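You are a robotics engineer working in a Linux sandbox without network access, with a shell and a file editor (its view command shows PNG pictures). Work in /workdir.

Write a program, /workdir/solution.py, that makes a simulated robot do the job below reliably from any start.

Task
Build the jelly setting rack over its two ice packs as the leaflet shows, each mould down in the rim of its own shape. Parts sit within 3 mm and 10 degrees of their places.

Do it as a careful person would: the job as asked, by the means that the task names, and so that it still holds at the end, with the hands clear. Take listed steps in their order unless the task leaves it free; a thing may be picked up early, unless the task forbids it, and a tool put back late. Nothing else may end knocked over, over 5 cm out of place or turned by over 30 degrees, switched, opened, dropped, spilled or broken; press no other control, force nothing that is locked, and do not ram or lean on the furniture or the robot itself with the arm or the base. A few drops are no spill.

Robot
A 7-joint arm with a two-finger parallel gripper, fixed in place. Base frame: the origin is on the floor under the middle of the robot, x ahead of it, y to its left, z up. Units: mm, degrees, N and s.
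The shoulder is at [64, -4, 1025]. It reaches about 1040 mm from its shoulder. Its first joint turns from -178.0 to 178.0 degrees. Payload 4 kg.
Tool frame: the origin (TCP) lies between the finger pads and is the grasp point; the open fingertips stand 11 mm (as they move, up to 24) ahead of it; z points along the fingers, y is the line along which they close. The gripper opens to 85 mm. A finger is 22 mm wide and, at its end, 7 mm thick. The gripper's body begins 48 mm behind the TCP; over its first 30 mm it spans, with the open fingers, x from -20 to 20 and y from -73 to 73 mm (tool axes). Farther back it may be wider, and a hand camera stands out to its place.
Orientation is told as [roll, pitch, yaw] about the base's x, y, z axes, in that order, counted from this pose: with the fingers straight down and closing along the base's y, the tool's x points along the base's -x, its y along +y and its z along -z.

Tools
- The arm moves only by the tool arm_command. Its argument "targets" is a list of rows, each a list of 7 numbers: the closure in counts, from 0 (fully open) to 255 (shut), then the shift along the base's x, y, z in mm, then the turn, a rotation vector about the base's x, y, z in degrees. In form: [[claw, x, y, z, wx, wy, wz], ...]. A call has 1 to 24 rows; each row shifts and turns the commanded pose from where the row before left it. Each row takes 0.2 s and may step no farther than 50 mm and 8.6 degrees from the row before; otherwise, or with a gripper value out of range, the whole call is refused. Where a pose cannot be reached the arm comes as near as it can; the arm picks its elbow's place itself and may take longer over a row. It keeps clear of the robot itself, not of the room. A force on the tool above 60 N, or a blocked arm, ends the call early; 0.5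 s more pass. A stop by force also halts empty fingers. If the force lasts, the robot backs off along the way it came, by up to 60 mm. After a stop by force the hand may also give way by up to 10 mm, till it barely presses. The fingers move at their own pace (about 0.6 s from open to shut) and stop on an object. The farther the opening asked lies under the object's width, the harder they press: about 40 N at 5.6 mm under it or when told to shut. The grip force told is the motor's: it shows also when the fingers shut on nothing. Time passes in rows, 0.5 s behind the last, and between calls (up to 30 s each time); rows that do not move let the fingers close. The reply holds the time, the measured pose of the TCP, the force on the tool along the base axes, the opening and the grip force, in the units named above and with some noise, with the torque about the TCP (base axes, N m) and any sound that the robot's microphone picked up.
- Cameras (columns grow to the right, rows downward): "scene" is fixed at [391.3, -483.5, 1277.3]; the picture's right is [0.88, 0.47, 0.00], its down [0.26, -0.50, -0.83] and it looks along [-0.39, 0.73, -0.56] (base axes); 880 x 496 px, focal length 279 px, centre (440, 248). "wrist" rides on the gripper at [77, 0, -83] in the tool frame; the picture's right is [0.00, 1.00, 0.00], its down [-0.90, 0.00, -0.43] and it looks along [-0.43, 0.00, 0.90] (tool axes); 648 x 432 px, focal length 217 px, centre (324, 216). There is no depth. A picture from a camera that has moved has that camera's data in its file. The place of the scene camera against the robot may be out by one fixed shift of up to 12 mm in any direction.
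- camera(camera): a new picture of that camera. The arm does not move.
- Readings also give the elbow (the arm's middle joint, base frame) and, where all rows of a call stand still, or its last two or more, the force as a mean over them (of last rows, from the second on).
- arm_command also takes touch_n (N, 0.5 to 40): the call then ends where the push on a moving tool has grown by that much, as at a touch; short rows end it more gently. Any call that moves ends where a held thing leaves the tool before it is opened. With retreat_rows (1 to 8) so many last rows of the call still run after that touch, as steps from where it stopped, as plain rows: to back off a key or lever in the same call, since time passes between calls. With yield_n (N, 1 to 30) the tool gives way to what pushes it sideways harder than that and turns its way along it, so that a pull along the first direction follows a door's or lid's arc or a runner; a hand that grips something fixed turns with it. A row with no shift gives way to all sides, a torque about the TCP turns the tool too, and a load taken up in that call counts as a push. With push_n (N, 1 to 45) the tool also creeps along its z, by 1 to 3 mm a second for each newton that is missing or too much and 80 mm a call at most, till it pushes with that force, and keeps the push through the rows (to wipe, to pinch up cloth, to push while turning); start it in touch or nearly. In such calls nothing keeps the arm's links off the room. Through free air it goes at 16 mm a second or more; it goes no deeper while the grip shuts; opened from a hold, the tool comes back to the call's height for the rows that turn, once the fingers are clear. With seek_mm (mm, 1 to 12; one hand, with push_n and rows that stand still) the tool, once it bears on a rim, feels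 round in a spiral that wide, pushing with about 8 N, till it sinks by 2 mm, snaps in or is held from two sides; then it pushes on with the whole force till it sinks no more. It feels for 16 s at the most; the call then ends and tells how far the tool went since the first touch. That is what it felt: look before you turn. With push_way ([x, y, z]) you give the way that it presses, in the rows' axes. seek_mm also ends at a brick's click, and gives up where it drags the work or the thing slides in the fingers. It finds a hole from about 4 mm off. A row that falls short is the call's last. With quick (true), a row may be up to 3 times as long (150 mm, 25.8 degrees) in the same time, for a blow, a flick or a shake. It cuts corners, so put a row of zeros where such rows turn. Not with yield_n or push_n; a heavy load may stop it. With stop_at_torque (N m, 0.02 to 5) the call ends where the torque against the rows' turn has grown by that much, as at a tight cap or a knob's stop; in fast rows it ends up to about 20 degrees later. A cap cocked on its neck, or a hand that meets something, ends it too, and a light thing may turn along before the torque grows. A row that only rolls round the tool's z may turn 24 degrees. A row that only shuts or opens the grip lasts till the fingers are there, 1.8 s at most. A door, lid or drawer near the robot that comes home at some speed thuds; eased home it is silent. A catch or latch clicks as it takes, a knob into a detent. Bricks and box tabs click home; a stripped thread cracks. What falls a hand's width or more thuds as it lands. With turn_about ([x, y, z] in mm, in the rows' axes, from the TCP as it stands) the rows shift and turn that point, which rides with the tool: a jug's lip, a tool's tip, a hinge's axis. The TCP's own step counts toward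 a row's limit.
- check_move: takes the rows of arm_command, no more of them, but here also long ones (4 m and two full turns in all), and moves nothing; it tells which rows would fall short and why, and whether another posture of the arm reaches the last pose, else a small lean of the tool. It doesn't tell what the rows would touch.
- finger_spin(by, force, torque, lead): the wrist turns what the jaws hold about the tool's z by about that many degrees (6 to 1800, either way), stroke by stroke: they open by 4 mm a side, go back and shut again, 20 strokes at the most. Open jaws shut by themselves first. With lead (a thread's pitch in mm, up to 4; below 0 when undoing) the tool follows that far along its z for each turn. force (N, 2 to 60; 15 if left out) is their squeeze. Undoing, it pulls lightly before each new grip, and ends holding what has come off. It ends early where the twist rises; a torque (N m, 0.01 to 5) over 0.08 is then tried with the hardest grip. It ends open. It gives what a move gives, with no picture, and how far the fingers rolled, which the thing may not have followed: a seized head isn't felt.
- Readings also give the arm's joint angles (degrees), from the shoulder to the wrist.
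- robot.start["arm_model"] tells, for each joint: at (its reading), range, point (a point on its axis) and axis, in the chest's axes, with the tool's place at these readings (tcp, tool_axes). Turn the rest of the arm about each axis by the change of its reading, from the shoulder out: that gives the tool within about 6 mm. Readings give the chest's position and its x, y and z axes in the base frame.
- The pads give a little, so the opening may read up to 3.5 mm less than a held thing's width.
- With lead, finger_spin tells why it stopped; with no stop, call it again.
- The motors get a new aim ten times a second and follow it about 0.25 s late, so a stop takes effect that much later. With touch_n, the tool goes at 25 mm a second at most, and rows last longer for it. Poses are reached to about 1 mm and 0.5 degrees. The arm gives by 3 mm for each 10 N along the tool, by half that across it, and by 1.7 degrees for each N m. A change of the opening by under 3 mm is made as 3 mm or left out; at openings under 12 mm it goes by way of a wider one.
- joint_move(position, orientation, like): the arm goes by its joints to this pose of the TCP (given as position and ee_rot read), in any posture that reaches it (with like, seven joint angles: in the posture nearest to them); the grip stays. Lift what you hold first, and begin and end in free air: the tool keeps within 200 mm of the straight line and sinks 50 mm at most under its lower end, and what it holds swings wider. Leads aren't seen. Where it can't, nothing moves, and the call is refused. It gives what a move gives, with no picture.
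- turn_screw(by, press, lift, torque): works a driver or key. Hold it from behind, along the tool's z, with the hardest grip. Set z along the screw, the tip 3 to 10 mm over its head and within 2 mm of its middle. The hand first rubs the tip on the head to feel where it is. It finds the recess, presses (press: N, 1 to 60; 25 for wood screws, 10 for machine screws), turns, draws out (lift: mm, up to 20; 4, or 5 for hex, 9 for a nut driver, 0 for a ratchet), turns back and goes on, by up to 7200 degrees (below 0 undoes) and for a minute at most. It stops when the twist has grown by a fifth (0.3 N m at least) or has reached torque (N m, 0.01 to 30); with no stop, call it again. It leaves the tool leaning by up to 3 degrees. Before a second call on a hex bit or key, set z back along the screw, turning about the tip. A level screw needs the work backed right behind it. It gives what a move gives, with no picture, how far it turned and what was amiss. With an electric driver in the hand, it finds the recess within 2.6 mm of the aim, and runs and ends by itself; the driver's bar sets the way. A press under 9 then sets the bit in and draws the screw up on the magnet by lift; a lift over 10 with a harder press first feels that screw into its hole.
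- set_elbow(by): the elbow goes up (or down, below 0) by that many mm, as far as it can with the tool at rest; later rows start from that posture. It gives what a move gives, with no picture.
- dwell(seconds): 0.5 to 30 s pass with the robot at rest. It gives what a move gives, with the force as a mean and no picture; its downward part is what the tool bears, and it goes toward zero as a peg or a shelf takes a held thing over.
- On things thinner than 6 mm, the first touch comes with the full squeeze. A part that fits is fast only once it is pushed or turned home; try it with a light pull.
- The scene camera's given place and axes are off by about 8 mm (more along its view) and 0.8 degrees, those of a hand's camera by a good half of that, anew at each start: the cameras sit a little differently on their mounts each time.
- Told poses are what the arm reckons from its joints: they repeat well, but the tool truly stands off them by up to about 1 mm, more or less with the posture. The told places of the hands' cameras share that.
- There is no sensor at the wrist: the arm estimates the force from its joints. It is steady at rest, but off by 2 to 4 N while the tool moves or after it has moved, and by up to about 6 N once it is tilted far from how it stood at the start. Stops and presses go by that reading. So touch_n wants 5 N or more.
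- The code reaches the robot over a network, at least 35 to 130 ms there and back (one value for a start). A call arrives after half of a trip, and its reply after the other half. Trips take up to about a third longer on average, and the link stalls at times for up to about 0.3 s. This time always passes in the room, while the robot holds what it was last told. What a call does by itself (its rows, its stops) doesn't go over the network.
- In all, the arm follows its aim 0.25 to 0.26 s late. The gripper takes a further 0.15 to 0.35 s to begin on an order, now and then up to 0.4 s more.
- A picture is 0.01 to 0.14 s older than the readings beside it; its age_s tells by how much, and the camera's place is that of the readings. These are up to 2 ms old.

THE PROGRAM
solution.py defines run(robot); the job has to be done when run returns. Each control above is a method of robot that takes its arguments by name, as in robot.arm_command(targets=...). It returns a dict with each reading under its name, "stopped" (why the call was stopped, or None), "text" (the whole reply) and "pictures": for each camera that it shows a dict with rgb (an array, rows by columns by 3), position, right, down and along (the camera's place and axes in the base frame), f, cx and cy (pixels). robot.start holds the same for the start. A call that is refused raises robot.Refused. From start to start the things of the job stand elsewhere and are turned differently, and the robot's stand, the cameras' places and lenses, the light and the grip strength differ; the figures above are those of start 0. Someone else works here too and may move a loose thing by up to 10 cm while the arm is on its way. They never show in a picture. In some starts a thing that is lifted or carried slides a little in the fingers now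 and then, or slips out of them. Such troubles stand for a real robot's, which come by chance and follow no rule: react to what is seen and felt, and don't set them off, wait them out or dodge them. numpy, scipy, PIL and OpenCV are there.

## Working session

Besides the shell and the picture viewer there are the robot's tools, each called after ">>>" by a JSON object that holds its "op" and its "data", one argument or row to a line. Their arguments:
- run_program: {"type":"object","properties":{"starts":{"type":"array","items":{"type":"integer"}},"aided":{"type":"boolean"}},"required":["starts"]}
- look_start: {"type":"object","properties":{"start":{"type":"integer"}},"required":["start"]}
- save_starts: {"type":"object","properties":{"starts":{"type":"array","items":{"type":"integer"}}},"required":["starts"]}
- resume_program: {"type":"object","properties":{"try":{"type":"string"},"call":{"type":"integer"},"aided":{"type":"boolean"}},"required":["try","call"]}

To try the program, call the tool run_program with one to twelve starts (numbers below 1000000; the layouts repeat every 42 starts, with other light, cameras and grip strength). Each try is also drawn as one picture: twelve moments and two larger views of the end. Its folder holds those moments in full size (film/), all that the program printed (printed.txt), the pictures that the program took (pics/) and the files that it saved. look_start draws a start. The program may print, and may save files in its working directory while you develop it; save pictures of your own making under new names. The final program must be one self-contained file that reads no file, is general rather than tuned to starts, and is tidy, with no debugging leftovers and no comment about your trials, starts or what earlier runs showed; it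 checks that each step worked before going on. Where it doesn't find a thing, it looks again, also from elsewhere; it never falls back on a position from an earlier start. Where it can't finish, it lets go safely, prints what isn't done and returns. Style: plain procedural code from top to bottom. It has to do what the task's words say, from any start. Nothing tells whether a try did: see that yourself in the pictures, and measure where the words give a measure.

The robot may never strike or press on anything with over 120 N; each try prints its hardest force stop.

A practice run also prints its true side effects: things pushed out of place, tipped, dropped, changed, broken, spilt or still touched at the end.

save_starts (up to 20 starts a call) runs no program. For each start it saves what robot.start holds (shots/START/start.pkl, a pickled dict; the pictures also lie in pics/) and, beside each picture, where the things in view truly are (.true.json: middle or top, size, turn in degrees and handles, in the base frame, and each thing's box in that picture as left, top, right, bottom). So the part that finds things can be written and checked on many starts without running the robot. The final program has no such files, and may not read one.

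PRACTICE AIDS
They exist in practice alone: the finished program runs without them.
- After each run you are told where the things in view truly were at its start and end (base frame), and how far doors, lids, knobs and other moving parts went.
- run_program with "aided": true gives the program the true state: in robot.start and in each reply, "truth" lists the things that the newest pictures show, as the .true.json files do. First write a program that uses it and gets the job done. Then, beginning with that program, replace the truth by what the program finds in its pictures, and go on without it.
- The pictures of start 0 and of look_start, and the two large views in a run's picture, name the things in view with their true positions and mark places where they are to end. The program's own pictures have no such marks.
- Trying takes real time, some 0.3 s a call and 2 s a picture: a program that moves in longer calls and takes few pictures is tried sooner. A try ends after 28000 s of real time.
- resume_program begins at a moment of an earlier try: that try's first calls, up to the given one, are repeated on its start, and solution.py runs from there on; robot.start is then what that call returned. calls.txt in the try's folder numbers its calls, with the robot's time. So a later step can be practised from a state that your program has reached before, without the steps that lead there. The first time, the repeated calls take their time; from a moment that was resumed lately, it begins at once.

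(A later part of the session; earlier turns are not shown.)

```bash
cd /workdir; cat src/1_parts.py src/2_vision.py
```

```text
"""Builds the jelly setting rack in its ice pan.

The order is the leaflet's: two ice packs, the white deck, its six moulds, four posts, the teal
deck, its six moulds. Every part is found, followed in the hand and checked in its place by
fitting its edges to pictures of the wrist camera. Lengths are in mm, angles in degrees. A pose is
a 4 x 4 matrix; a part's origin is the middle of its underside.
"""
from colorsys import hsv_to_rgb
from itertools import product

import cv2
import numpy as np
from scipy.interpolate import CubicSpline
from scipy.ndimage import maximum_filter1d
from scipy.optimize import least_squares
from scipy.spatial.transform import Rotation

# ---------------------------------------------------------------- the kit

# The middle line of each mould's lip: its symmetry, and its radii over half of one sector.
LIPS = {
    "heart": (1, [11.9, 12.2, 13.3, 15.2, 16.9, 18.4, 19.6, 20.7, 21.5, 22.0, 22.4, 22.5, 22.3, 21.8, 21.0, 20.1,
                  19.1, 18.1, 17.1, 16.4, 15.8, 15.3, 15.1, 14.9, 15.0, 15.2, 15.7, 16.4, 17.4, 18.2, 18.5]),
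    "star": (5, [23.0, 22.7, 21.9, 20.4, 18.9, 17.6, 16.6, 15.9, 15.6]),
    "leaf": (2, [27.3, 26.9, 25.4, 23.7, 22.3, 21.0, 20.0, 19.1, 18.3, 17.6, 17.0, 16.5, 16.1, 15.8, 15.5, 15.3,
                 15.2, 15.1, 15.1]),
    "square": (4, [17.9, 18.0, 18.2, 18.7, 19.4, 20.3, 21.5, 22.7, 23.1]),
    "triangle": (3, [22.9, 22.6, 21.7, 19.9, 18.4, 17.2, 16.3, 15.5, 15.0, 14.6, 14.3, 14.1, 14.1]),
    "hexagon": (6, [20.8, 20.6, 20.0, 19.4, 19.1, 18.9, 18.8]),
}
# The rims of a deck as (shape, x, y, turn); each has a twin half a turn round the deck's middle.
RIMS = {
    "white deck": [("star", 0, 37.2, 90), ("leaf", 58, 37, 30), ("heart", -58, 38.3, 90)],
    "teal deck": [("triangle", 0, 37.1, 90), ("hexagon", 58, 37, 90), ("square", -58, 37, 0)],
}
SMALL, LARGE = [*LIPS, "post"], [*RIMS, "pan"]
SOCKETS = [(98, 55), (-98, 55), (98, -55), (-98, -55)]
POCKETS = [(42, 0), (-42, 0)]
# Heights of the kit's floors and features.
TRAY_FLOOR, PAN_FLOOR, LEDGE, PLATE, SOCKET, RIM, MOULD, POST, PEG = 3, 5, 28, 3, 10, 8, 24, 50, 8
COUNT = {"pan": 1, "white deck": 1, "teal deck": 1, "pack": 2, **{shape: 2 for shape in LIPS}, "post": 4}
KINDS = [*COUNT, "lying post"]
FOLD = {**{kind: 2 for kind in KINDS}, **{shape: fold for shape, (fold, _) in LIPS.items()}, "post": 12}
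HUE = {"heart": 330, "star": 48, "leaf": 130, "square": 212, "triangle": 272, "hexagon": 24,
       "pack": 208, "teal deck": 172}
GREY = np.array([1, 1, 1]) / 3
TONE = {"pack": np.array([-0.7, 0, 0.7]), "teal deck": np.array([-0.7, 0.7, 0])}
# Over a part's underside: the height of the grip, and the least height of the fingertips.
HOLD = {"pack": (15, 6.5), "post": (40, 24), "lying post": (9, 1.5),
        **{deck: (25, 13) for deck in RIMS}, **{shape: (22, 10.5) for shape in LIPS}}
# The directions in which the jaws may close on a part, each with its drawback.
JAWS = {"pack": {0: 0, 90: 4}, "post": {0: 0}, "lying post": {90: 0}, **{deck: {90: 0, 0: 4} for deck in RIMS},
        "square": {0: 0}, "hexagon": {30: 0}, "triangle": {0: 0}, "star": {0: 0},
        "heart": {0: 0, 90: 0.6, 135: 0.4, -135: 0.4}, "leaf": {90: 0, 78: 2.5, 102: 2.5, 0: 4}}
# A post's own frame in that of a lying post.
LYING = np.array([[0, 0, 1, -POST / 2], [0, 1, 0, 0], [-1, 0, 0, 9], [0, 0, 0, 1]])

# ---------------------------------------------------------------- the robot

SHOULDER = np.array([60, 0, 1025])
WRIST_TO_TCP, ARM_REACH, ARM_FOLDED = 309.5, 731, 285
CAMERA_IN_TOOL, OPEN = np.array([77, 0, -83]), 85
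# The height of a standard counter, which the survey refines, and the part of it that is searched.
COUNTER_GUESS, WORKPLACE = 740, ([320, -330], [850, 800])
# The places of the camera over the counter for a survey: x, y, heading, lean.
SURVEY = [(480, -150, -70, 8), (640, -110, 0, 25), (470, 80, 75, 12), (630, 170, -35, 20),
          (470, 320, 115, 5), (620, 400, 15, 28), (470, 590, -20, 10), (640, 620, 60, 25)]
# How well the edges of a fitted part show in the pictures, from 0 to 1.
SURE, PLAIN, CONVINCING, FAINT = 0.8, 0.6, 0.45, 0.3
# How far a part may be off, along and about three axes, as it stands or as it hangs in the jaws.
STANDING, LOOSE = np.array([5, 5, 0.3, 0.1, 0.1, 8]), np.array([5, 5, 4, 10, 10, 8])
FIRM, SLID = np.array([0.7, 1, 0.3, 0.3, 0.5, 1]), np.array([2, 1, 2, 1, 2, 2])
HOVER, HEADROOM, PLAY, ATTEMPTS = 40, 16, 0.6, 8
# Offsets, along and across the jaws, for further tries to set a part that does not go down.
NUDGES = [(0, 0), (0, 0), (2.5, 0), (-2.5, 0), (0, 2), (0, -2)]

state = {}


class Setback(Exception):
    """A step did not go as it should and may be tried again; the text tells how."""


class Failure(Exception):
    """The job can't be finished; the text tells why."""


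# ---------------------------------------------------------------- poses and outlines

def pose(x=0, y=0, z=0, yaw=0):
    return frame([x, y, z], Rotation.from_euler("z", yaw, degrees=True).as_matrix())


def frame(position, axes):
    result = np.eye(4)
    result[:3, :3], result[:3, 3] = axes, position
    return result


def tool_pose(position, heading, lean, roll=0):
    """The camera's side faces `heading`; with a positive lean the fingers point that way too."""
    return frame(position, Rotation.from_euler("ZYX", [heading, -lean, 180 + roll], degrees=True).as_matrix())


def tool_angles(tool):
    heading, pitch, roll = Rotation.from_matrix(tool[:3, :3]).as_euler("ZYX", degrees=True)
    return np.array([heading, -pitch, wrap(roll - 180)])


def apply(where, points):
    return np.asarray(points) @ where[:3, :3].T + where[:3, 3]


def raised(where, height):
    return pose(z=height) @ where


def wrap(angle, period=360):
    return (angle + period / 2) % period - period / 2


def yaw_of(where):
    return np.degrees(np.arctan2(where[1, 0], where[0, 0]))


def tilt_of(where):
    return np.degrees(np.arccos(np.clip(where[2, 2], -1, 1)))


def turn_between(a, b):
    """The rotation vector, in the base's axes, that takes pose a to pose b."""
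    return Rotation.from_matrix(b[:3, :3] @ a[:3, :3].T).as_rotvec(degrees=True)


def angle_between(a, b):
    return np.linalg.norm(turn_between(a, b))


def distance(a, b):
    return np.linalg.norm(a[:3, 3] - b[:3, 3])


def apart(a, b):
    """The distance of two poses as seen from above."""
    return np.linalg.norm(a[:2, 3] - b[:2, 3])


def unit(vectors):
    return vectors / np.maximum(np.linalg.norm(vectors, axis=-1, keepdims=True), 1e-9)


def circle(radius, count=24, at=(0, 0)):
    """Outlines are pairs of points and outward normals in the plane."""
    angles = np.arange(count) * 2 * np.pi / count
    normals = np.c_[np.cos(angles), np.sin(angles)]
    return normals * radius + at, normals


def rectangle(half_x, half_y, corner, spacing=4, at=(0, 0)):
    """The four straight sides, without the corners."""
    points, normals = [], []
    for sign in (1, -1):
        for x in np.linspace(corner - half_x, half_x - corner, max(2, int(2 * (half_x - corner) / spacing))):
            points.append([x, sign * half_y])
            normals.append([0, sign])
        for y in np.linspace(corner - half_y, half_y - corner, max(2, int(2 * (half_y - corner) / spacing))):
            points.append([sign * half_x, y])
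            normals.append([sign, 0])
    return np.array(points) + at, np.array(normals, float)


def lip(shape, offset, count=60, at=(0, 0), turn=0):
    fold, radii = LIPS[shape]
    radii = np.r_[radii, radii[-2::-1]]
    radius = CubicSpline(np.linspace(0, 2 * np.pi / fold, len(radii)), radii, bc_type="periodic")
    angles = np.arange(count) * 2 * np.pi / count
    out = np.c_[np.cos(angles), np.sin(angles)]
    normals = unit(out * radius(angles)[:, None] - out[:, ::-1] * [-1, 1] * radius(angles, 1)[:, None])
    spin = pose(yaw=turn)[:2, :2]
    return (out * radius(angles)[:, None] + offset * normals) @ spin.T + at, normals @ spin.T


def rims_of(deck):
    return [(shape, side * x, side * y, turn + 90 - 90 * side) for shape, x, y, turn in RIMS[deck] for side in (1, -1)]


def at_height(points, height):
    return np.c_[points, np.full(len(points), height)]


# ---------------------------------------------------------------- what the parts look like

def edge(outline, height, tone=None, facing=(-2, 2), line=False, tint=(0, 0, 0)):
    """Edge points. Across them `tone` falls outward, or is high on a thin line; with no tone, any
    change of colour counts in which `tint` does not rise. They show within a range of `facing`:
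    -1 is toward the camera, 1 away from it."""
    points, normals = outline
    count = len(points)
    return {"points": at_height(points, height), "normals": at_height(normals, 0),
            "tone": np.tile(np.zeros(3) if tone is None else tone, (count, 1)), "tint": np.tile(tint, (count, 1)),
            "facing": np.tile(facing, (count, 1)), "line": np.full(count, line)}


def tint_of(kind):
    colour = np.array(hsv_to_rgb(HUE[kind] / 360, 1, 1))
    return unit(colour - colour.mean())


def edges_of(kind):
    tone, near, far = TONE.get(kind, GREY), (-2, 0), (0, 2)
    if kind in LIPS:
        parts = [edge(lip(kind, -1), MOULD, -GREY), edge(lip(kind, 1), MOULD, None, (-0.15, 2), tint=tint_of(kind)),
                 edge(lip(kind, -1), 2, None, (-2, -0.15), tint=tint_of(kind))]
    elif kind == "pack":
        parts = [edge(rectangle(25, 37.5, 5, 2.5), 16.7, tone, far), edge(rectangle(25, 37.5, 5, 2.5), 3.7, tone, near)]
        parts += [edge(rectangle(15.7, 2.6, 1.5, 4, (0, y)), 20, -GREY) for y in (-18.7, 0, 18.7)]
    elif kind == "post":
        parts = [edge(circle(9.1, 40), POST, GREY), edge(circle(9, 40), 0, None, (-2, -0.06)),
                 edge(circle(2.2, 10), POST + PEG, GREY), edge(circle(3.8, 16), POST, None, (-2, 0.1))]
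    elif kind == "lying post":
        parts = [edge(rectangle(25, 9.2, 1, 2), 9, GREY), edge(rectangle(33, 3.2, 0, 2), 9, GREY)]
        ends = [(abs(parts[0]["points"][:, 1]) > 4.5), abs(parts[1]["points"][:, 0]) > 26]
        parts = [{key: values[keep] for key, values in part.items()} for part, keep in zip(parts, ends)]
    elif kind == "pan":
        parts = [edge(rectangle(116, 73.5, 20), 38, GREY, line=True), edge(rectangle(114.9, 72.4, 20), 38, -GREY)]
        parts += [edge(rectangle(8.6, 59.8, 2, 3, (x, 0)), LEDGE, GREY) for x in (99, -99)]
    else:
        parts = [edge(rectangle(110, 67.5, 24), PLATE, tone, far), edge(rectangle(110, 67.5, 24), 1, tone, near)]
        parts += [edge(circle(11, 20, at), SOCKET, GREY) for at in SOCKETS]
        parts += [edge(circle(4.5, 14, at), SOCKET - 1, -GREY) for at in SOCKETS]
        parts += [edge(lip(shape, 2.8, 30, (x, y), turn), PLATE + RIM, GREY, line=True)
                  for shape, x, y, turn in rims_of(kind)]
    return {key: np.concatenate([part[key] for part in parts]) for key in parts[0]}


def solids_of(kind):
    """A part as upright prisms: (outline points, underside, top)."""
    if kind in LIPS:
        return [(lip(kind, 1)[0], 0, MOULD)]
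    if kind == "pack":
        return [(rectangle(25, 37.5, 0)[0], 0, 20)]
    if kind == "post":
        return [(circle(9)[0], 0, POST), (circle(4, 8)[0], -PEG, POST + PEG)]
    if kind == "lying post":
        return [(rectangle(25, 9, 0)[0], 0, 16), (rectangle(33, 4, 0)[0], 5, 13)]
    if kind == "pan":
        return [(rectangle(117, 74.5, 0)[0], 0, 38)] + \
               [(rectangle(9, 60, 0, at=(x, 0))[0], 0, LEDGE) for x in (99, -99)]
    return [(rectangle(110, 67.5, 0)[0], 0, PLATE), (rectangle(28, 4, 0, 2)[0], 0, 36)] + \
           [(circle(11, at=at)[0], 0, SOCKET) for at in SOCKETS] + \
           [(lip(shape, 3.5, 40, (x, y), turn)[0], 0, PLATE + RIM) for shape, x, y, turn in rims_of(kind)]


def skin_of(kind):
    """Points on the walls of a part."""
    return np.vstack([at_height(points, z) for points, low, top in solids_of(kind)
                      for z in np.linspace(low, top, int((top - low) / 5) + 2)])


def bulk_of(kind):
    """A part as boxes (low corner, high corner) that hide what is behind them."""
    if kind == "pan":
        return np.array([[[-117, y - 1, 0], [117, y + 1, 38]] for y in (73.5, -73.5)] +
                        [[[x - 1, -74.5, 0], [x + 1, 74.5, 38]] for x in (116, -116)])
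    least = 7 if kind in RIMS else 0
    return np.array([[[*outline.min(0), low], [*outline.max(0), max(top, least)]]
                     for outline, low, top in solids_of(kind)[:2]])


EDGES = {kind: edges_of(kind) for kind in KINDS}
SOLIDS = {kind: solids_of(kind) for kind in KINDS}
SKIN = {kind: skin_of(kind) for kind in KINDS}
BULK = {kind: bulk_of(kind) for kind in KINDS}


def grip_depth(kind):
    """How far the fingers reach down over a part's top."""
    return BULK[kind][:, 1, 2].max() - HOLD[kind][1]


def fingertip(opening):
    """How far the fingertips stand ahead of the TCP."""
    return np.sqrt(57.15 ** 2 - (opening / 2 - 5.3) ** 2) - 32.9


def hand_boxes(opening):
    """The hand as boxes (low corner, high corner) in the tool frame; the camera's comes last."""
    half, tip = opening / 2, fingertip(opening)
    boxes = []
    for low, high in (([-11, half, tip - 16], [11, half + 7.5, tip]),
                      ([-11, half, tip - 38], [11, half + 13, tip - 16]),
                      ([-19, half, -48], [19, half + 26, tip - 38])):
        boxes += [(low, high), ([low[0], -high[1], low[2]], [high[0], -low[1], high[2]])]
    boxes += [([-20, -73, -78], [20, 73, -48]), ([-42, -48, -200], [42, 48, -75]), ([40, -46, -115], [100, 46, -68])]
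    return np.array(boxes, float)


# ---------------------------------------------------------------- where the parts are

def base_of(thing, tool=None):
    """A thing's pose is kept relative to what it is "on": nothing, another thing, or the hand."""
    if thing["on"] == "hand":
        return state["tool"] if tool is None else tool
    return np.eye(4) if thing["on"] is None else pose_of(thing["on"])


def pose_of(thing, tool=None):
    return base_of(thing, tool) @ thing["pose"]


def set_pose(thing, where):
    thing["pose"] = np.linalg.inv(base_of(thing)) @ where


def hand_over(thing, carrier):
    where = pose_of(thing)
    thing["on"] = carrier
    set_pose(thing, where)


def things_of(kind):
    return [thing for thing in state["things"] if thing["kind"] == kind]


def held():
    return next((thing for thing in state["things"] if thing["on"] == "hand"), None)


# ---------------------------------------------------------------- pictures

def told_camera(picture):
    left, _, right = np.linalg.svd(np.stack([picture["right"], picture["down"], picture["along"]], 1))
    return frame(picture["position"], left @ right)


def look():
    """A picture of the wrist camera, with the camera's corrected place."""
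    picture = state["robot"].camera(camera="wrist")["pictures"]["wrist"]
    told = told_camera(picture)
    return {"rgb": np.asarray(picture["rgb"], np.float32) / 255 * state["balance"], "told": told,
            "camera": told @ state["mount"], "f": picture["f"],
< truncated lines 342-508 >
... where[:3, :3].T
    facing = (unit(points - view["camera"][:3, 3]) * normals).sum(1)
    keep = (edges["facing"][:, 0] < facing) & (facing <= edges["facing"][:, 1]) & in_sight(view, points, thing)
    if thing["kind"] in LIPS and thing["on"] != "hand" and on_a_deck(where):
        keep &= edges["tone"].any(1)  # a rim hides its foot, and the outside of its lip may be as pale as the deck
    if thing["on"] == "hand":  # the soft pads bulge over the edges that they press on
        x, y, z = abs(apply(np.linalg.inv(view["tool"]), points)).T
        keep &= (x > 14) | (y < view["opening"] / 2 - 3) | (thing["kind"] not in LIPS)
    groups = [{key: values[keep] for key, values in edges.items()}]
    if thing["kind"] == "post":
        groups.append(flanks(view, thing, where))
        if where[2, 3] > state["counter"] + 20:  # off its dark tray, a post may be darker than what is behind it
            groups = [{**group, "tone": 0 * group["tone"]} for group in groups]
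    for load in state["things"]:
        if load["on"] is thing and load["kind"] not in RIMS:
            more = visible_edges(view, load, where @ load["pose"])
            groups.append({**more, "points": apply(load["pose"], more["points"]),
                           "normals": more["normals"] @ load["pose"][:3, :3].T})
    return {key: np.concatenate([group[key] for group in groups]) for key in edges}


def edge_strength(view, edges, where, offsets):
    """Where the edge points fall in the picture, the way across them, and how much the picture
    looks like such an edge at these offsets (pixels) along that way."""
    points, normals = apply(where, edges["points"]), edges["normals"] @ where[:3, :3].T
    pixels = project(view, points)
    along = unit(project(view, points + 0.1 * np.cross(normals, where[:3, 2])) - pixels)
    across = along[:, ::-1] * [1, -1]
    across *= np.sign((across * (project(view, points + 0.1 * normals) - pixels)).sum(1))[:, None]

    def colour(shift):
        spots = pixels[:, None] + across[:, None] * (offsets + shift)[None, :, None]
        return sum(sample(view["rgb"], spots + aside * along[:, None]) for aside in (0.6, -0.6)) / 2

    inner, outer, tone = colour(-0.8), colour(0.8), edges["tone"][:, None]
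    changes = np.array([inner - outer, unit(inner + 0.05) - unit(outer + 0.05)])
    fading = (changes * edges["tint"][:, None]).sum(3).max(0)
    gate = np.where(edges["tint"].any(1)[:, None], np.clip(fading / 0.03 - 0.3, 0, 1), 1)
    strength = np.where(edges["tone"].any(1)[:, None], ((inner - outer) * tone).sum(2),
                        gate * np.linalg.norm(inner - outer, axis=2) / 1.7)
    if edges["line"].any():
        middle = colour(0)
        drops = np.stack([((middle - colour(shift)) * tone).sum(2) for shift in (-2, 2)])
        strength = np.where(edges["line"][:, None], np.minimum(drops.mean(0), 3 * drops.min(0)), strength)
    return pixels, across, strength / ((inner + outer).mean((1, 2))[:, None] / 2 + 0.15)


def agreement(view, edges, where):
    """For each edge point, up to 1: how well the picture shows it. Chance gives about 0."""
    strength = edge_strength(view, edges, where, np.zeros(1))[2][:, 0]
    return np.tanh((strength - 0.03 * ~edges["tone"].any(1)) / 0.04)


def fit(thing, views, start, spread):
    """Moves a part from `start` onto its edges in the pictures. `spread` tells how far it may be
    off along and about the base's axes, or the tool's if it is held."""
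    middle, in_hand = apply(start, [0, 0, SKIN[thing["kind"]][:, 2].max() * 0.7]), thing["on"] == "hand"
    about, values, where = frame(middle, state["tool"][:3, :3] if in_hand else np.eye(3)), np.zeros(6), start
    seen = [(view, visible_edges(view, thing, pose_of(thing) if in_hand else start)) for view in views]
    seen = [(view, edges) for view, edges in seen if len(edges["points"]) >= 12]

    def moved(trial):
        return about @ small_move(trial) @ np.linalg.inv(about) @ start

    for reach in (3, 2.5, 2, 1.5, 1.5) if thing["kind"] in SMALL else (8, 6, 4, 3, 2, 1.5, 1.5):
        normal, pull = np.diag(1 / np.square(spread)), -values / np.square(spread)
        offsets = np.arange(-reach - 0.5, reach + 0.6, 0.5)
        for view, edges in seen:
            pixels, across, strength = edge_strength(view, edges, where, offsets)
            core, rows = strength[:, 1:-1], np.arange(len(pixels))
            peaks = core * (core >= strength[:, :-2]) * (core > strength[:, 2:])
            best = (peaks * np.exp(-0.7 * (offsets[1:-1] / reach) ** 2)).argmax(1)
            gap = offsets[best + 1] + 0.5 * peak_offset(*(strength[rows, best + k] for k in range(3)))
            weight = np.tanh(np.maximum(peaks[rows, best] - 0.008, 0) / 0.05) / (1 + (3 * gap / reach) ** 2)
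            weight *= 4 * min(1, 60 / len(gap))
            slopes = np.stack([((project(view, apply(moved(values + 0.01 * step), edges["points"])) - pixels)
                                * across).sum(1) / 0.01 for step in np.eye(6)], 1)
            normal += slopes.T @ (slopes * weight[:, None])
            pull += slopes.T @ (weight * gap)
        values = values + np.linalg.solve(normal, pull)
        where = moved(values)
    return where, np.concatenate([np.zeros(6)] + [agreement(view, edges, where) for view, edges in seen]).mean()


def has_colour(thing, views, where):
    """Whether the part's top has its colour. A colourless part must also be smoother than the counter."""
    kind = thing["kind"]
    outline, _, top = SOLIDS[kind][0]
    points = apply(where, at_height(0.7 * outline, top))
    colours = np.vstack([sample(view["rgb"], project(view, points)[None])[0][in_sight(view, points, thing)]
                         for view in views])
    if len(colours) < 6 or colour_mask(kind, colours[None]).mean() < 0.6:
        return False
    grey = colours.mean(1)
    return kind in HUE or np.median(abs(np.diff(grey)) / (grey[1:] + 0.05)) < 0.05


def candidates(kind, views, low, high, height, yaws=None):
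    """Level poses within a region at which the pictures show the edges of this kind of part."""
    if yaws is None:
        yaws = [0] if kind == "post" else np.arange(0, 360 / FOLD[kind], 8 if kind in LIPS else 4)
    edges, cell = EDGES[kind], 1 if kind in SMALL else 2
    use = (edges["facing"][:, 1] > 0.5) & ~edges["line"]
    points, normals, tone = edges["points"][use], edges["normals"][use, :2], TONE.get(kind, GREY)
    signs = np.where(edges["tone"][use].any(1), np.sign(edges["tone"][use] @ tone), 1)
    half = int(np.linalg.norm(points[:, :2], axis=1).max() / cell) + 2
    low, high, slopes = np.array(low) - half * cell, np.array(high) + half * cell, {}
    for z in np.unique(points[:, 2]):
        total, weight = 0, 0.3
        for view in views:
            rgb, trust = from_above(view, low, high, cell, height + z)
            flat = cv2.GaussianBlur(cv2.transform(rgb, tone[None]), (0, 0), 0.8)
            slope = [cv2.Sobel(flat, -1, *way, scale=-1 / 8) for way in ((1, 0), (0, 1))]
            total = total + np.array(slope) * (trust / (cv2.magnitude(*slope) + 0.02))
            weight = weight + trust
        slopes[z] = cv2.merge(list(total / weight))
    scores = []
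    for yaw in yaws:
        spin, score = pose(yaw=yaw)[:2, :2], 0
        cells = np.rint(points[:, :2] @ spin.T / cell).astype(int) + half
        for z, slope in slopes.items():
            kernel, mine = np.zeros((2 * half + 1, 2 * half + 1, 2), np.float32), points[:, 2] == z
            np.add.at(kernel, (cells[mine, 1], cells[mine, 0]), (normals @ spin.T * signs[:, None])[mine])
            score = score + cv2.matchTemplate(slope, kernel, cv2.TM_CCORR) / len(points)
        scores.append(score)
    best, best_yaw = np.max(scores, 0), np.asarray(yaws)[np.argmax(scores, 0)]
    peaks = np.argwhere((best > 0.12) & (best >= cv2.dilate(best, np.ones((13, 13)))))
    peaks = sorted(peaks, key=lambda peak: -best[tuple(peak)])[:3 * COUNT.get(kind, 2) + 2]
    return [(best[tuple(peak)], pose(*(low + (peak[::-1] + half) * cell), height, best_yaw[tuple(peak)]))
            for peak in peaks]


def taken(thing, where):
    """Whether a part that is known already fills the room of what seems to be this small part at `where`."""
    skin = SKIN[thing["kind"]]
    core = apply(where, 0.4 * skin + 0.6 * skin.mean(0))
    for other in state["things"] if thing["kind"] not in LARGE else []:
        local, boxes = apply(np.linalg.inv(pose_of(other)), core)[:, None], BULK[other["kind"]]
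        if other is not thing and ((boxes[:, 0] - 1 < local) & (local < boxes[:, 1] + 1)).all(2).any():
            return True
    return False


def find(thing, views, low, high, height):
    """The upright poses in a region that pass as this part, each with its quality, the best first."""
    found = []
    for score, start in candidates(thing["kind"], views, low, high, height):
        where, quality = fit(thing, views, start, STANDING)
        if quality > CONVINCING and has_colour(thing, views, where) and not taken(thing, where):
            found.append((score * quality, pose(*where[:2, 3], height, yaw_of(where)), quality))
    return [entry[1:] for entry in sorted(found, key=lambda entry: -entry[0])]


def find_fallen(thing, views, low, high):
    """The pose, quality and kind of a part that may have come to rest at any height, level or tipped."""
    best = (pose_of(thing), 0, thing["kind"])
    for kind in ("post", "lying post") if "post" in thing["kind"] else (thing["kind"],):
        thing["kind"], found = kind, []
        for height in state["counter"] + np.arange(3, 110, 8):
            found += [(score, where) for score, where in candidates(kind, views, low, high, height)
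                      if not taken(thing, where) and has_colour(thing, views, where)]
        for _, start in sorted(found, key=lambda entry: -entry[0])[:10]:
            where, quality = refit_tipped(thing, views, start)
            print("    fallen", kind, sp(where), "%.2f" % quality) if quality > 0.4 else 0  #DBG
            if quality > best[1] and not taken(thing, where) and has_colour(thing, views, where):
                best = (where, quality, kind)
    return best


def best_of(fits):
    return max(fits, key=lambda entry: entry[1])


def refit(thing, views, spread=STANDING):
    """The pose and quality of a part that is about where it was believed to be."""
    start = pose_of(thing)
    where, quality = fit(thing, views, start, spread)
    if quality < SURE:
        around = candidates(thing["kind"], views, start[:2, 3] - 8, start[:2, 3] + 8, start[2, 3],
                            yaw_of(start) + np.arange(-8, 9, 4))
        where, quality = best_of([(where, quality)] + [fit(thing, views, guess, spread) for _, guess in around[:2]])
    print("    refit", thing["kind"], sp(start), "->", sp(where), "q %.2f" % quality, [v.get("n") for v in views])  #DBG
    return where, quality


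def best_from(thing, views, starts):
    """The best fit from these poses; the better half goes on into each further round."""
    fits = [(start, 0) for start in starts]
    for count in (len(fits), 4, 2):
        fits = sorted((fit(thing, views, where, LOOSE) for where, _ in fits[:count]), key=lambda entry: -entry[1])
    return fits[0]


def refit_tipped(thing, views, start):
    """The pose and quality of a part that may lean on something or stand on top of it."""
    flat = pose(*start[:3, 3], yaw_of(start))
    top = flat @ pose(z=SOLIDS[thing["kind"]][0][2])
    tip = 4 if thing["kind"] in RIMS else 14
    moves = [[0, 0, 8, 0, 0, 0]] + [[0, 0, 4, tip * x, tip * y, 0] for x, y in circle(1, 6)[0]]
    tipped = best_from(thing, views, [start] + [top @ small_move(move) @ np.linalg.inv(top) @ flat for move in moves])
    level = fit(thing, views, flat, LOOSE * [1, 1, 1, 0.01, 0.01, 1])
    return max(level, tipped, key=lambda entry: entry[1] - 0.006 * min(tilt_of(entry[0]), 20))


def find_by_colour(thing, views):
    """The pose, quality and kind of a part that may lean steeply, sought where its colour shows
    in two pictures and no known part accounts for it."""
    kind, normal, pull, gaps = thing["kind"], np.zeros((3, 3)), np.zeros(3), []
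    for view in views:
        mask, eye = colour_mask(kind, view["rgb"]), view["camera"][:3, 3]
        spots = on_plane(view, np.argwhere(mask & (trust_of(view) > 0))[::7, ::-1], state["counter"] - 10)
        for other in state["things"]:
            if other is not thing and other["kind"] in HUE:
                spots = spots[~behind_boxes(view, spots, pose_of(other), BULK[other["kind"]] + [[-3], [3]])]
        if len(spots) < 20:
            return pose_of(thing), 0, kind
        way = unit(np.median(spots, 0) - eye)
        across = np.eye(3) - np.outer(way, way)
        normal, pull = normal + across, pull + across @ eye
        gap = cv2.distanceTransform(np.uint8(~mask), cv2.DIST_L2, 3)
        gaps.append(np.minimum(gap, np.where(trust_of(view) > 0, np.float32(12), np.float32(2))))
    body = SKIN[kind] - SKIN[kind].mean(0)
    corners = 0.9 * body[(body @ np.transpose(list(product((1, -1), repeat=3)))).argmax(0)]
    draws = np.random.default_rng(0).uniform(-1, 1, (30000, 6))
    middles = np.linalg.solve(normal, pull) + draws[:, :3] * [12, 12, 25]
    axes = Rotation.from_euler("ZXY", draws[:, 3:] * [180, 70, 70], degrees=True).as_matrix()
    points = middles[:, None] + corners @ axes.transpose(0, 2, 1)
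    misses = sum(sample(gap, project(view, points)).sum(1) for view, gap in zip(views, gaps))
    starts = [frame(middles[i], axes[i]) @ pose(*-SKIN[kind].mean(0)) for i in np.argsort(misses)[:100]]
    where, quality = best_from(thing, views, starts)
    print("    by colour", kind, np.linalg.solve(normal, pull).round(0), sp(where), "%.2f" % quality)  #DBG
    return where, 0 if taken(thing, where) else quality, kind


def refit_held(thing, view):
    """Measures how a part sits in the jaws. The farther it seems to have slid, the clearer that has to show."""
    start, tool = pose_of(thing), state["tool"]
    middle = [0, 0, HOLD[thing["kind"]][0]]

    def merit(entry):
        shift = apply(entry[0], middle) - apply(start, middle)
        return entry[1] - 0.012 * np.linalg.norm(shift) - 0.03 * angle_between(start, entry[0])

    fits = [fit(thing, [view], start, FIRM)]
    for x, z in product(np.arange(-7.5, 8, 2.5), np.arange(-9, min(grip_depth(thing["kind"]), 22), 3)):
        fits.append(fit(thing, [view], pose(*tool[:3, :3] @ [x, 0, z]) @ start, SLID))
    for _ in range(2):
        fits += [fit(thing, [view], where, SLID) for where, _ in sorted(fits, key=merit)[-3:]]
    where, quality = max(fits, key=merit)
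    print("    held", thing["kind"], "firm", rel(start, fits[0][0]), "q %.2f" % fits[0][1], "slid", rel(start, where), "q %.2f" % quality, view.get("n"))  #DBG
    if quality < FAINT:
        raise Setback(f"the {thing['kind']} does not show between the fingers as it should")
    set_pose(thing, where)
```

```bash
cd /workdir; sed -n 1,185p src/2_vision.py
```

```text
# ---------------------------------------------------------------- pictures

def told_camera(picture):
    left, _, right = np.linalg.svd(np.stack([picture["right"], picture["down"], picture["along"]], 1))
    return frame(picture["position"], left @ right)


def look():
    """A picture of the wrist camera, with the camera's corrected place."""
    picture = state["robot"].camera(camera="wrist")["pictures"]["wrist"]
    told = told_camera(picture)
    return {"rgb": np.asarray(picture["rgb"], np.float32) / 255 * state["balance"], "told": told,
            "camera": told @ state["mount"], "f": picture["f"],
            "centre": np.array([picture["cx"], picture["cy"]]) - 0.5,
            "tool": state["tool"], "opening": state["opening"]}


def project(view, points):
    local = (points - view["camera"][:3, 3]) @ view["camera"][:3, :3]
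    return local[..., :2] / np.maximum(local[..., 2:], 1) * view["f"] + view["centre"]


def rays(view, pixels):
    flat = (pixels - view["centre"]) / view["f"]
    return np.concatenate([flat, np.ones_like(flat[..., :1])], -1) @ view["camera"][:3, :3].T


def on_plane(view, pixels, height):
    eye, ways = view["camera"][:3, 3], rays(view, pixels)
    return eye + ways * (height - eye[2]) / ways[..., 2:]


def sample(image, pixels):
    return cv2.remap(image, pixels.astype(np.float32), None, cv2.INTER_LINEAR)


def behind_boxes(view, points, where, boxes):
    """Which points are hidden by boxes given in the frame `where`."""
    back = np.linalg.inv(where)
    eye = apply(back, view["camera"][:3, 3])
    ways = apply(back, points) - eye + 1e-9
    ends = (boxes[:, :, None] - eye) / ways
    enter, leave = ends.min(1).max(-1), ends.max(1).min(-1)
    return ((enter < leave) & (enter < 0.985) & (leave > 0)).any(0)


def in_sight(view, points, owner):
    """Which points of a part lie in the picture and are hidden neither by the hand nor by another part."""
    pixels = project(view, points)
    seen = ((pixels > 4) & (pixels < np.array(view["rgb"].shape[1::-1]) - 5)).all(1)
    seen &= ~behind_boxes(view, points, view["tool"], hand_boxes(view["opening"])[:-1])
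    for thing in state["things"]:
        if thing is not owner:
            seen &= ~behind_boxes(view, points, pose_of(thing, view["tool"]), BULK[thing["kind"]])
    return seen


def trust_of(view):
    """From 0 to 1 for each pixel: it shows the room, not the hand, and steeply from above."""
    if "trust" not in view:
        rows, columns = view["rgb"].shape[:2]
        pixels = np.stack(np.meshgrid(np.arange(0, columns, 4) + 1.5, np.arange(0, rows, 4) + 1.5), -1)
        ways = unit(rays(view, pixels.reshape(-1, 2)))
        hidden = behind_boxes(view, view["camera"][:3, 3] + 500 * ways, view["tool"], hand_boxes(view["opening"])[:-1])
        trust = (~hidden * np.clip(-4 * ways[:, 2] - 2, 0, 1)).reshape(pixels.shape[:2]).astype(np.float32)
        view["trust"] = cv2.resize(cv2.erode(trust, np.ones((3, 3)), borderValue=0), (columns, rows))
    return view["trust"]


def from_above(view, low, high, cell, height):
    """The picture and its trust laid onto a level plane, in cells from `low` to `high`."""
    lens = np.array([[view["f"], 0, view["centre"][0]], [0, view["f"], view["centre"][1]], [0, 0, 1]])
    plane = np.array([[cell, 0, low[0]], [0, cell, low[1]], [0, 0, height], [0, 0, 1]])
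    warp = lens @ np.linalg.inv(view["camera"])[:3] @ plane
    size = [int(count) for count in (np.asarray(high) - low) / cell]
    rgb, trust = (cv2.warpPerspective(image, warp, size, flags=cv2.INTER_LINEAR | cv2.WARP_INVERSE_MAP)
                  for image in (view["rgb"], trust_of(view)))
    return rgb, trust * (warp[2, 0] * np.arange(size[0]) + warp[2, 1] * np.arange(size[1])[:, None] + warp[2, 2] > 0)


def colour_mask(kind, rgb):
    """Which pixels have the colour of this kind of part."""
    hue, saturation, value = np.moveaxis(cv2.cvtColor(rgb.astype(np.float32), cv2.COLOR_RGB2HSV), -1, 0)
    if kind in HUE:
        return (abs(wrap(hue - HUE[kind])) < 17) & (saturation > 0.3) & (value > 0.08)
    return (saturation < 0.22) & (value > 0.12)


# ---------------------------------------------------------------- the camera's true place

def texture_matches(views, reach):
    """Spots of the speckled counter that show in two pictures: (picture, picture, pixel, pixel)."""
    eyes = np.array([view["camera"][:2, 3] for view in views])
    low, high, half, maps = eyes.min(0) - 260, eyes.max(0) + 260, 17, []
    for view in views:
        rgb, trust = from_above(view, low, high, 1, state["counter"])
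        grey, saturation = cv2.cvtColor(rgb, cv2.COLOR_RGB2GRAY), cv2.cvtColor(rgb, cv2.COLOR_RGB2HSV)[..., 1]
        coarse = cv2.blur(grey, (15, 15))
        fine = cv2.GaussianBlur(grey, (0, 0), 1) - coarse
        grain = cv2.medianBlur(cv2.convertScaleAbs(fine / (coarse + 0.05), alpha=2000), 15)
        usable = (trust > 0.5) & (cv2.blur(saturation, (5, 5)) < 0.3) & (grain > 16)
        maps.append((fine, cv2.erode(usable.astype(np.uint8), np.ones((2 * half + 1, 2 * half + 1)))))
    matches, border = [], half + reach + 1
    for i, j in zip(*np.triu_indices(len(views), 1)):
        spots = np.argwhere((maps[i][1] & maps[j][1])[border:-border:16, border:-border:16]) * 16 + border
        for row, column in spots[::len(spots) // 40 + 1]:
            patch = maps[i][0][row - half:row + half + 1, column - half:column + half + 1]
            around = maps[j][0][row - border:row + border + 1, column - border:column + border + 1]
            score = cv2.matchTemplate(around, patch, cv2.TM_CCOEFF_NORMED)
            r, c = np.array(np.unravel_index(score[1:-1, 1:-1].argmax(), (2 * reach + 1, 2 * reach + 1))) + 1
            if score[r, c] > 0.65:
                shift = np.array([c + peak_offset(*score[r, c - 1:c + 2]), r + peak_offset(*score[r - 1:r + 2, c])])
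                spot = np.r_[low + [column, row], state["counter"]]
                matches.append([i, j, *project(views[i], spot), *project(views[j], spot + [*(shift - reach - 1), 0])])
    return np.array(matches).reshape(-1, 6)


def peak_offset(before, peak, after):
    return np.clip((before - after) / np.minimum(2 * (before - 2 * peak + after), -1e-9), -0.5, 0.5)


def small_move(values):
    return frame(values[:3], Rotation.from_rotvec(values[3:], degrees=True).as_matrix())


def calibrate(views):
    """Finds the camera's seat on its mount, the counter's height and the colour cast. Tells whether it could."""
    spread = np.r_[[8] * 3, [0.5] * 3, 1, np.tile([0.3] * 3 + [0.03] * 3, len(views))]
    values = np.zeros(len(spread))

    def misfit(trial):
        gaps = np.zeros((len(matches), 2))
        for k, view in enumerate(views):
            view["camera"] = view["told"] @ small_move(trial[:6]) @ small_move(trial[7 + 6 * k:13 + 6 * k])
            for end, sign in ((0, 1), (1, -1)):
                mine = matches[:, end] == k
                spots = on_plane(view, matches[mine, 2 + 2 * end:4 + 2 * end], COUNTER_GUESS + trial[6])
                gaps[mine] += sign * spots[:, :2]
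        return gaps.ravel()

    for reach, tolerances in ((22, (5, 2, 0.7, 0.3)), (4, (0.5, 0.25, 0.25))):
        matches = texture_matches(views, reach)
        if len(matches) < 40:
            return False
        for tolerance in tolerances:
            weight = 1 / np.sqrt(1 + (misfit(values) / tolerance) ** 2) / tolerance / 1.5
            values = least_squares(lambda trial: np.r_[misfit(trial) * weight, trial / spread], values, max_nfev=3).x
        state["mount"], state["counter"] = small_move(values[:6]), COUNTER_GUESS + values[6]
        error = np.median(abs(misfit(values)))
    if error > 0.4:
        return False
    colour = np.median([views[int(i)]["rgb"][int(v) - 4:int(v) + 5, int(u) - 4:int(u) + 5].mean((0, 1))
                        for i, _, u, v, _, _ in matches], 0)
    state["balance"] = (colour.mean() / colour).astype(np.float32)
    for view in views:
        view["rgb"] *= state["balance"]
    return True


# ---------------------------------------------------------------- fitting parts to pictures

def on_a_deck(where):
    return any((abs(apply(np.linalg.inv(pose_of(deck)), where[:3, 3]) - [0, 0, 8]) < [115, 72, 12]).all()
               for deck in state["things"] if deck["kind"] in RIMS)


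def flanks(view, thing, where):
    """The two lines along which a post's wall turns out of sight."""
    eye = apply(np.linalg.inv(where), view["camera"][:3, 3])[:2]
    angles = np.arctan2(eye[1], eye[0]) + np.arccos(9 / max(np.linalg.norm(eye), 9)) * np.repeat([1, -1], 15)
    normals = np.c_[np.cos(angles), np.sin(angles)]
    edges = edge((9 * normals, normals), np.tile(np.linspace(3, POST - 3, 15), 2), GREY)
    keep = in_sight(view, apply(where, edges["points"]), thing) & (np.linalg.norm(eye) > 20)
    return {key: values[keep] for key, values in edges.items()}


def visible_edges(view, thing, where):
    """The edge points of a part, and of the small parts on it, that the camera sees if it stands at `where`."""
    edges = EDGES[thing["kind"]]
    points, normals = apply(where, edges["points"]), edges["normals"] @ where[:3, :3].T
    facing = (unit(points - view["camera"][:3, 3]) * normals).sum(1)
    keep = (edges["facing"][:, 0] < facing) & (facing <= edges["facing"][:, 1]) & in_sight(view, points, thing)
    if thing["kind"] in LIPS and thing["on"] != "hand" and on_a_deck(where):
        keep &= edges["tone"].any(1)  # a rim hides its foot, and the outside of its lip may be as pale as the deck
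```

```bash
cd /workdir; cat src/3_motion.py src/4_plan.py
```

```text
# ---------------------------------------------------------------- moving

def note(reply):
    axes = Rotation.from_euler("xyz", reply["ee_rot"], degrees=True).as_matrix() @ np.diag([-1, 1, -1])
    state.update(tool=frame(reply["position"], axes), opening=reply["gripper_width"], joints=reply["joint angles"])
    if reply.get("stopped") or "sound" in reply.get("text", ""): print("    REPLY", reply["time"], reply["stopped"], reply["contact_force"], reply["gripper_width"], [l for l in reply["text"].split("\n") if "sound" in l])  #DBG
    return reply


def follow(poses, step=40, **options):
    """Takes the tool through these poses and tells whether it was stopped on the way."""
    rows, last, owed = [], state["tool"], np.zeros(6)
    for goal in poses:
        change = np.r_[goal[:3, 3] - last[:3, 3], turn_between(last, goal)]
        count = int(max(np.linalg.norm(change[:3]) / step, np.linalg.norm(change[3:]) / 7.5)) + 1
        for _ in range(count):
            owed += change / count
            rows.append([state["claw"], *owed.round(1).tolist()])
            owed -= rows[-1][1:]
        last = goal
    for first in range(0, len(rows), 24):
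        stopped = note(state["robot"].arm_command(targets=rows[first:first + 24], **options))["stopped"]
        if grip_lost():
            raise Setback(f"the {held()['kind']} has slipped")
        if stopped:
            return True
    return False


def move(poses, step=40, **options):
    if follow(poses, step, **options):
        raise Setback("the hand was stopped on its way")


def grip_lost():
    return held() is not None and state["opening"] < state["width"] - 4


def aim_fingers(opening):
    state["claw"] = int(np.clip(round(255 * (1 - opening / OPEN)), 0, 255))


def set_fingers(opening):
    aim_fingers(opening)
    note(state["robot"].arm_command(targets=[[state["claw"], 0, 0, 0, 0, 0, 0]]))


def wrist_of(tool):
    """The wrist joint as seen from the shoulder."""
    return tool[:3, 3] - WRIST_TO_TCP * tool[:3, 2] - SHOULDER


def bearing(tool):
    return np.degrees(np.arctan2(tool[1, 3] - SHOULDER[1], tool[0, 3] - SHOULDER[0]))


def twist_of(tool):
    """About the angle of the arm's last joint."""
    return wrap(tool_angles(tool)[0] - bearing(tool))


def within_reach(tool):
    wrist = wrist_of(tool)
    reach = np.linalg.norm(wrist)
    return pose(*unit(wrist[:2]) * (np.clip(reach, ARM_FOLDED, ARM_REACH + 2) - reach)) @ tool


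def way_to(goal):
    """Poses from the tool's to the goal that stay in reach and never wind the wrist through its stop."""
    start = state["tool"]
    first, last = (np.r_[tool[:3, 3], twist_of(tool), tool_angles(tool)[1:]] for tool in (start, goal))
    count = int(max(np.linalg.norm((last - first)[:3]) / 30, abs(last - first)[3:].max() / 6)) + 2
    poses = []
    for x, y, z, twist, lean, roll in np.linspace(first, last, count):
        poses.append(within_reach(tool_pose([x, y, z], bearing(pose(x, y)) + twist, lean, roll)))
    return [start, *poses[1:-1], goal]


def camera_over(spot, heading, lean):
    """The tool's pose that puts the wrist camera at this spot."""
    tool = tool_pose(spot, heading, lean)
    tool[:3, 3] -= tool[:3, :3] @ CAMERA_IN_TOOL
    return tool


def height_map():
    """The height of what stands on the counter, widened by a margin, in cells of 5 mm."""
    heights = np.full((400, 300), state["counter"] + TRAY_FLOOR + MOULD, np.float32)
    for thing in state["things"]:
        for outline, low, top in SOLIDS[thing["kind"]] if thing["on"] != "hand" else []:
            points = apply(pose_of(thing), np.r_[at_height(outline, low), at_height(outline, top)])
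            layer = np.zeros_like(heights)
            cv2.fillConvexPoly(layer, cv2.convexHull(map_cells(points)), points[:, 2].max())
            heights = np.maximum(heights, layer)
    return cv2.dilate(heights, np.ones((7, 7)))


def map_cells(points):
    return np.clip(np.rint(points[:, :2] / 5 + [0, 200]), 0, [299, 399]).astype(np.int32)


def rises_needed(poses):
    """How far each pose of the tool must be raised for the hand and its load, even if that slides
    down to the fingertips, to pass over everything."""
    steps = np.stack(np.meshgrid([0, 0.5, 1], np.linspace(0, 1, 7), [0, 0.5, 1]), -1).reshape(-1, 3)
    boxes = np.r_[hand_boxes(state["opening"]), hand_boxes(OPEN * (1 - state["claw"] / 255))]
    body = np.vstack([low + (high - low) * steps for low, high in boxes])
    if held():
        load = apply(held()["pose"], SKIN[held()["kind"]])
        body = np.r_[body, load, load + [0, 0, grip_depth(held()["kind"]) - HEADROOM / 2]]
    heights, rises = height_map(), []
    for tool in poses:
        points = apply(tool, body)
        columns, rows = map_cells(points).T
        rises.append(max(0, (heights[rows, columns] + HEADROOM - points[:, 2]).max()))
    return np.array(rises)


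def fly_over(goal):
    """Straight up and over whatever stands in between, until the tool is above the goal."""
    poses = way_to(goal)
    levels = maximum_filter1d([tool[2, 3] for tool in poses] + rises_needed(poses), 3)
    levels = np.minimum(np.maximum.accumulate(levels), np.maximum.accumulate(levels[::-1])[::-1])
    poses = [within_reach(raised(tool, level - tool[2, 3])) for tool, level in zip(poses, levels)]
    move([poses[0], *poses])


def unwind(tool):
    """Goes to a pose in free air, into the posture that reaches the whole counter: elbow up, wrist unwound."""
    angles = Rotation.from_matrix(tool[:3, :3] @ np.diag([-1, 1, -1])).as_euler("xyz", degrees=True)
    try:
        note(state["robot"].joint_move(position=tool[:3, 3].tolist(), orientation=angles.tolist(),
                                       like=[float(bearing(tool)), 15, 0, 90, 0, 70, float(twist_of(tool))]))
    except state["robot"].Refused:
        fly_over(tool)


def travel(goal):
    """Goes to a pose from above; with a load, feeling the way down."""
    if not near(goal, 8):
        fly_over(goal)
        if state["joints"][5] < -25 and abs(state["joints"][4]) > 70:  # the wrist has turned over
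            print("    UNWIND", state["joints"], bool(held()))  #DBG
            high = frame([*unit(goal[:2, 3]) * 540, state["counter"] + 300], goal[:3, :3])
            fly_over(high)
            unwind(high)
            fly_over(goal)
    if held():
        move([goal], 5, touch_n=12)
    else:
        move([goal])
    miss = distance(state["tool"], goal)
    print("    travel", goal[:3, 3].round(1), tool_angles(goal).round(0), "reach %.0f miss %.1f" % (np.linalg.norm(wrist_of(goal)), miss), state.get("joints"))  #DBG
    if miss > 6:
        raise Setback("the arm fell short of its goal")


def near(goal, tolerance):
    """Whether the tool stands straight above or below this pose."""
    return apart(state["tool"], goal) < tolerance and angle_between(state["tool"], goal) < tolerance


def settle(goal):
    """Corrects the tool's pose until it is as near to the goal as the arm can tell."""
    for _ in range(3):
        if distance(state["tool"], goal) < 0.6 and angle_between(state["tool"], goal) < 0.4:
            return
        move([goal], 10)


def lower(goal):
    """Goes down gently to the goal or to a touch, and tells how much of the way is left."""
    follow([goal], 2.5, touch_n=7)
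    return state["tool"][2, 3] - goal[2, 3]


def lift(height):
    move([raised(state["tool"], 12), raised(state["tool"], height)], 12)


def look_from(tool):
    """A picture from the nearest pose to this one that is in reach and clear of everything."""
    tool = within_reach(tool)
    travel(within_reach(raised(tool, rises_needed([tool])[0])))
    return look()


# ---------------------------------------------------------------- planning a grip

def grip_on(kind, direction, side, lean):
    """The tool's pose in a part's own frame, and the part's width between the jaws."""
    outline = SOLIDS[kind][1 if kind in RIMS else 0][0]
    along = outline @ pose(yaw=direction)[:2, 0]
    contacts = [np.average(outline, 0, np.exp(-abs(along - end) / 0.3)) for end in (along.min(), along.max())]
    (height, floor), slant = HOLD[kind], np.radians(lean)
    depth = min(16, (height - floor - 11 * abs(np.sin(slant))) / np.cos(slant))
    tool = tool_pose([*np.mean(contacts, 0), height], direction + 90 * side, lean)
    return tool @ pose(z=depth - fingertip(np.ptp(along))), np.ptp(along)


def obstacles(place, apart_from):
    """Points on the other parts around a pose."""
    others = [thing for thing in state["things"] if thing is not apart_from]
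    points = np.vstack([apply(pose_of(thing), SKIN[thing["kind"]]) for thing in others])
    return points[(np.linalg.norm(points[:, :2] - place[:2, 3], axis=1) < 150) & (points[:, 2] > place[2, 3])]


def room_for(tool, opening, points):
    """The gap between the hand and the nearest of these points."""
    local, boxes = apply(np.linalg.inv(tool), points), hand_boxes(opening)
    gaps = np.maximum(np.maximum(boxes[:, :1] - local, local - boxes[:, 1:]), 0)
    return np.sqrt(np.square(gaps).sum(2).min(initial=400))


def strain(tool, opening, points):
    """How ill a pose of the tool suits the arm and the room around it; infinite if it can't be taken."""
    reaches = [np.linalg.norm(wrist_of(raised(tool, height))) for height in (0, HOVER)]
    outward = tool[:2, 2] @ unit(tool[:2, 3] - SHOULDER[:2])
    if max(reaches) > ARM_REACH or min(reaches) < ARM_FOLDED or abs(twist_of(tool)) > 155 or outward < -0.55:
        return np.inf
    gap = room_for(tool, opening, points)
    lowest = tool[2, 3] + (hand_boxes(opening) * tool[2, :3]).min(1).sum(1).min()
    if gap < 0.7 or lowest < state["counter"] - 0.5:
        return np.inf
    stretch, fold = max(0, max(reaches) - ARM_REACH + 23), max(0, ARM_FOLDED + 45 - min(reaches))
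    return max(0, 4 - gap) ** 2 / 2 + (stretch / 14) ** 2 + fold / 40 + (twist_of(tool) / 140) ** 4 + max(0, -outward)


def turns_of(kind):
    return [pose(yaw=yaw) for yaw in np.arange(0, 360, 360 / FOLD[kind])]


def releases(kind, seat, planning=False):
    """The poses in which a part may be let go, as (drawback, pose), the best first: in its seat or, to give
    the fingers room and the arm reach, a little higher or leaning toward the robot. Planning leaves some
    of this in reserve for a part that slides in the jaws."""
    most = 10 if kind in LIPS or kind in RIMS else 3
    falls, leans = (range(0, 5, 2), range(0, most - 1, 2)) if planning else (range(11), range(most + 1))
    for drawback, fall, lean in sorted((1.5 * fall + 0.8 * lean, fall, lean) for fall, lean in product(falls, leans)):
        axes = Rotation.from_rotvec(-lean * pose(yaw=bearing(seat))[:3, 1], degrees=True).as_matrix() @ seat[:3, :3]
        dip = (SOLIDS[kind][0][0] @ (seat[2, :2] - axes[2, :2])).max()
        yield drawback, raised(frame(seat[:3, 3], axes), fall + dip)


def best_setting(kind, grip, width, seat, points):
    """The strain and the tool's pose for setting a part, held with this grip, into its seat."""
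    tools = [seat @ turn @ grip for turn in turns_of(kind)]
    costs = [strain(tool, width + 5, points) + off_course(tool) for tool in tools]
    return min(costs), tools[np.argmin(costs)]


def off_course(tool):
    return angle_between(state["tool"], tool) / 300


def grips_on(kind, seat, points):
    """The grips with which a part can be set into the seat, as (cost, grip, width)."""
    lying = kind == "lying post"  # taken with the hand leaning back, it stands when the hand leans far forward
    leans = (-25, -30, -35) if lying else range(0, 51 if kind in RIMS else 41, 5)
    for (direction, drawback), side, lean in product(JAWS[kind].items(), (-1,) if lying else (1, -1), leans):
        grip, width = grip_on(kind, direction, side, lean)
        setting = best_setting("post", np.linalg.inv(LYING) @ grip, width, seat, points) if lying \
            else best_setting(kind, grip, width, seat, points)
        yield drawback + (lean / 30) ** 2 + setting[0], grip, width


def best_plan(things, seat):
    """The best way to take one of these parts, which are alike, so that it can be set into the seat."""
    best = {"cost": np.inf}
    for thing in things:
        kind, start = thing["kind"], pose_of(thing)
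        points, slacks = obstacles(start, thing), (6,) if kind == "pack" else (14, 9, 5)
        for drawback, release in releases(kind, seat, planning=True):
            for base, grip, width in grips_on(kind, release, obstacles(seat, thing)) if drawback < best["cost"] else []:
                for turn, slack in product(turns_of(kind) if base + drawback < best["cost"] else [], slacks):
                    tool = start @ turn @ grip
                    cost = drawback + base + (14 - slack) ** 2 / 30 + strain(tool, width + slack, points)
                    cost += off_course(tool) + 8 * shunned(thing, tool, slack)
                    if cost < best["cost"]:
                        best = dict(cost=cost, thing=thing, turn=turn, tool=tool, width=width, slack=slack)
    return best if "thing" in best else None


def shunned(thing, tool, slack):
    """How often the fingers have come down on something with about this grip."""
    return sum(apart(tool, old) < 15 and abs(tool[:3, 1] @ old[:3, 1]) > 0.9 and slack == tried
               for old, tried in thing.get("shunned", []))
```

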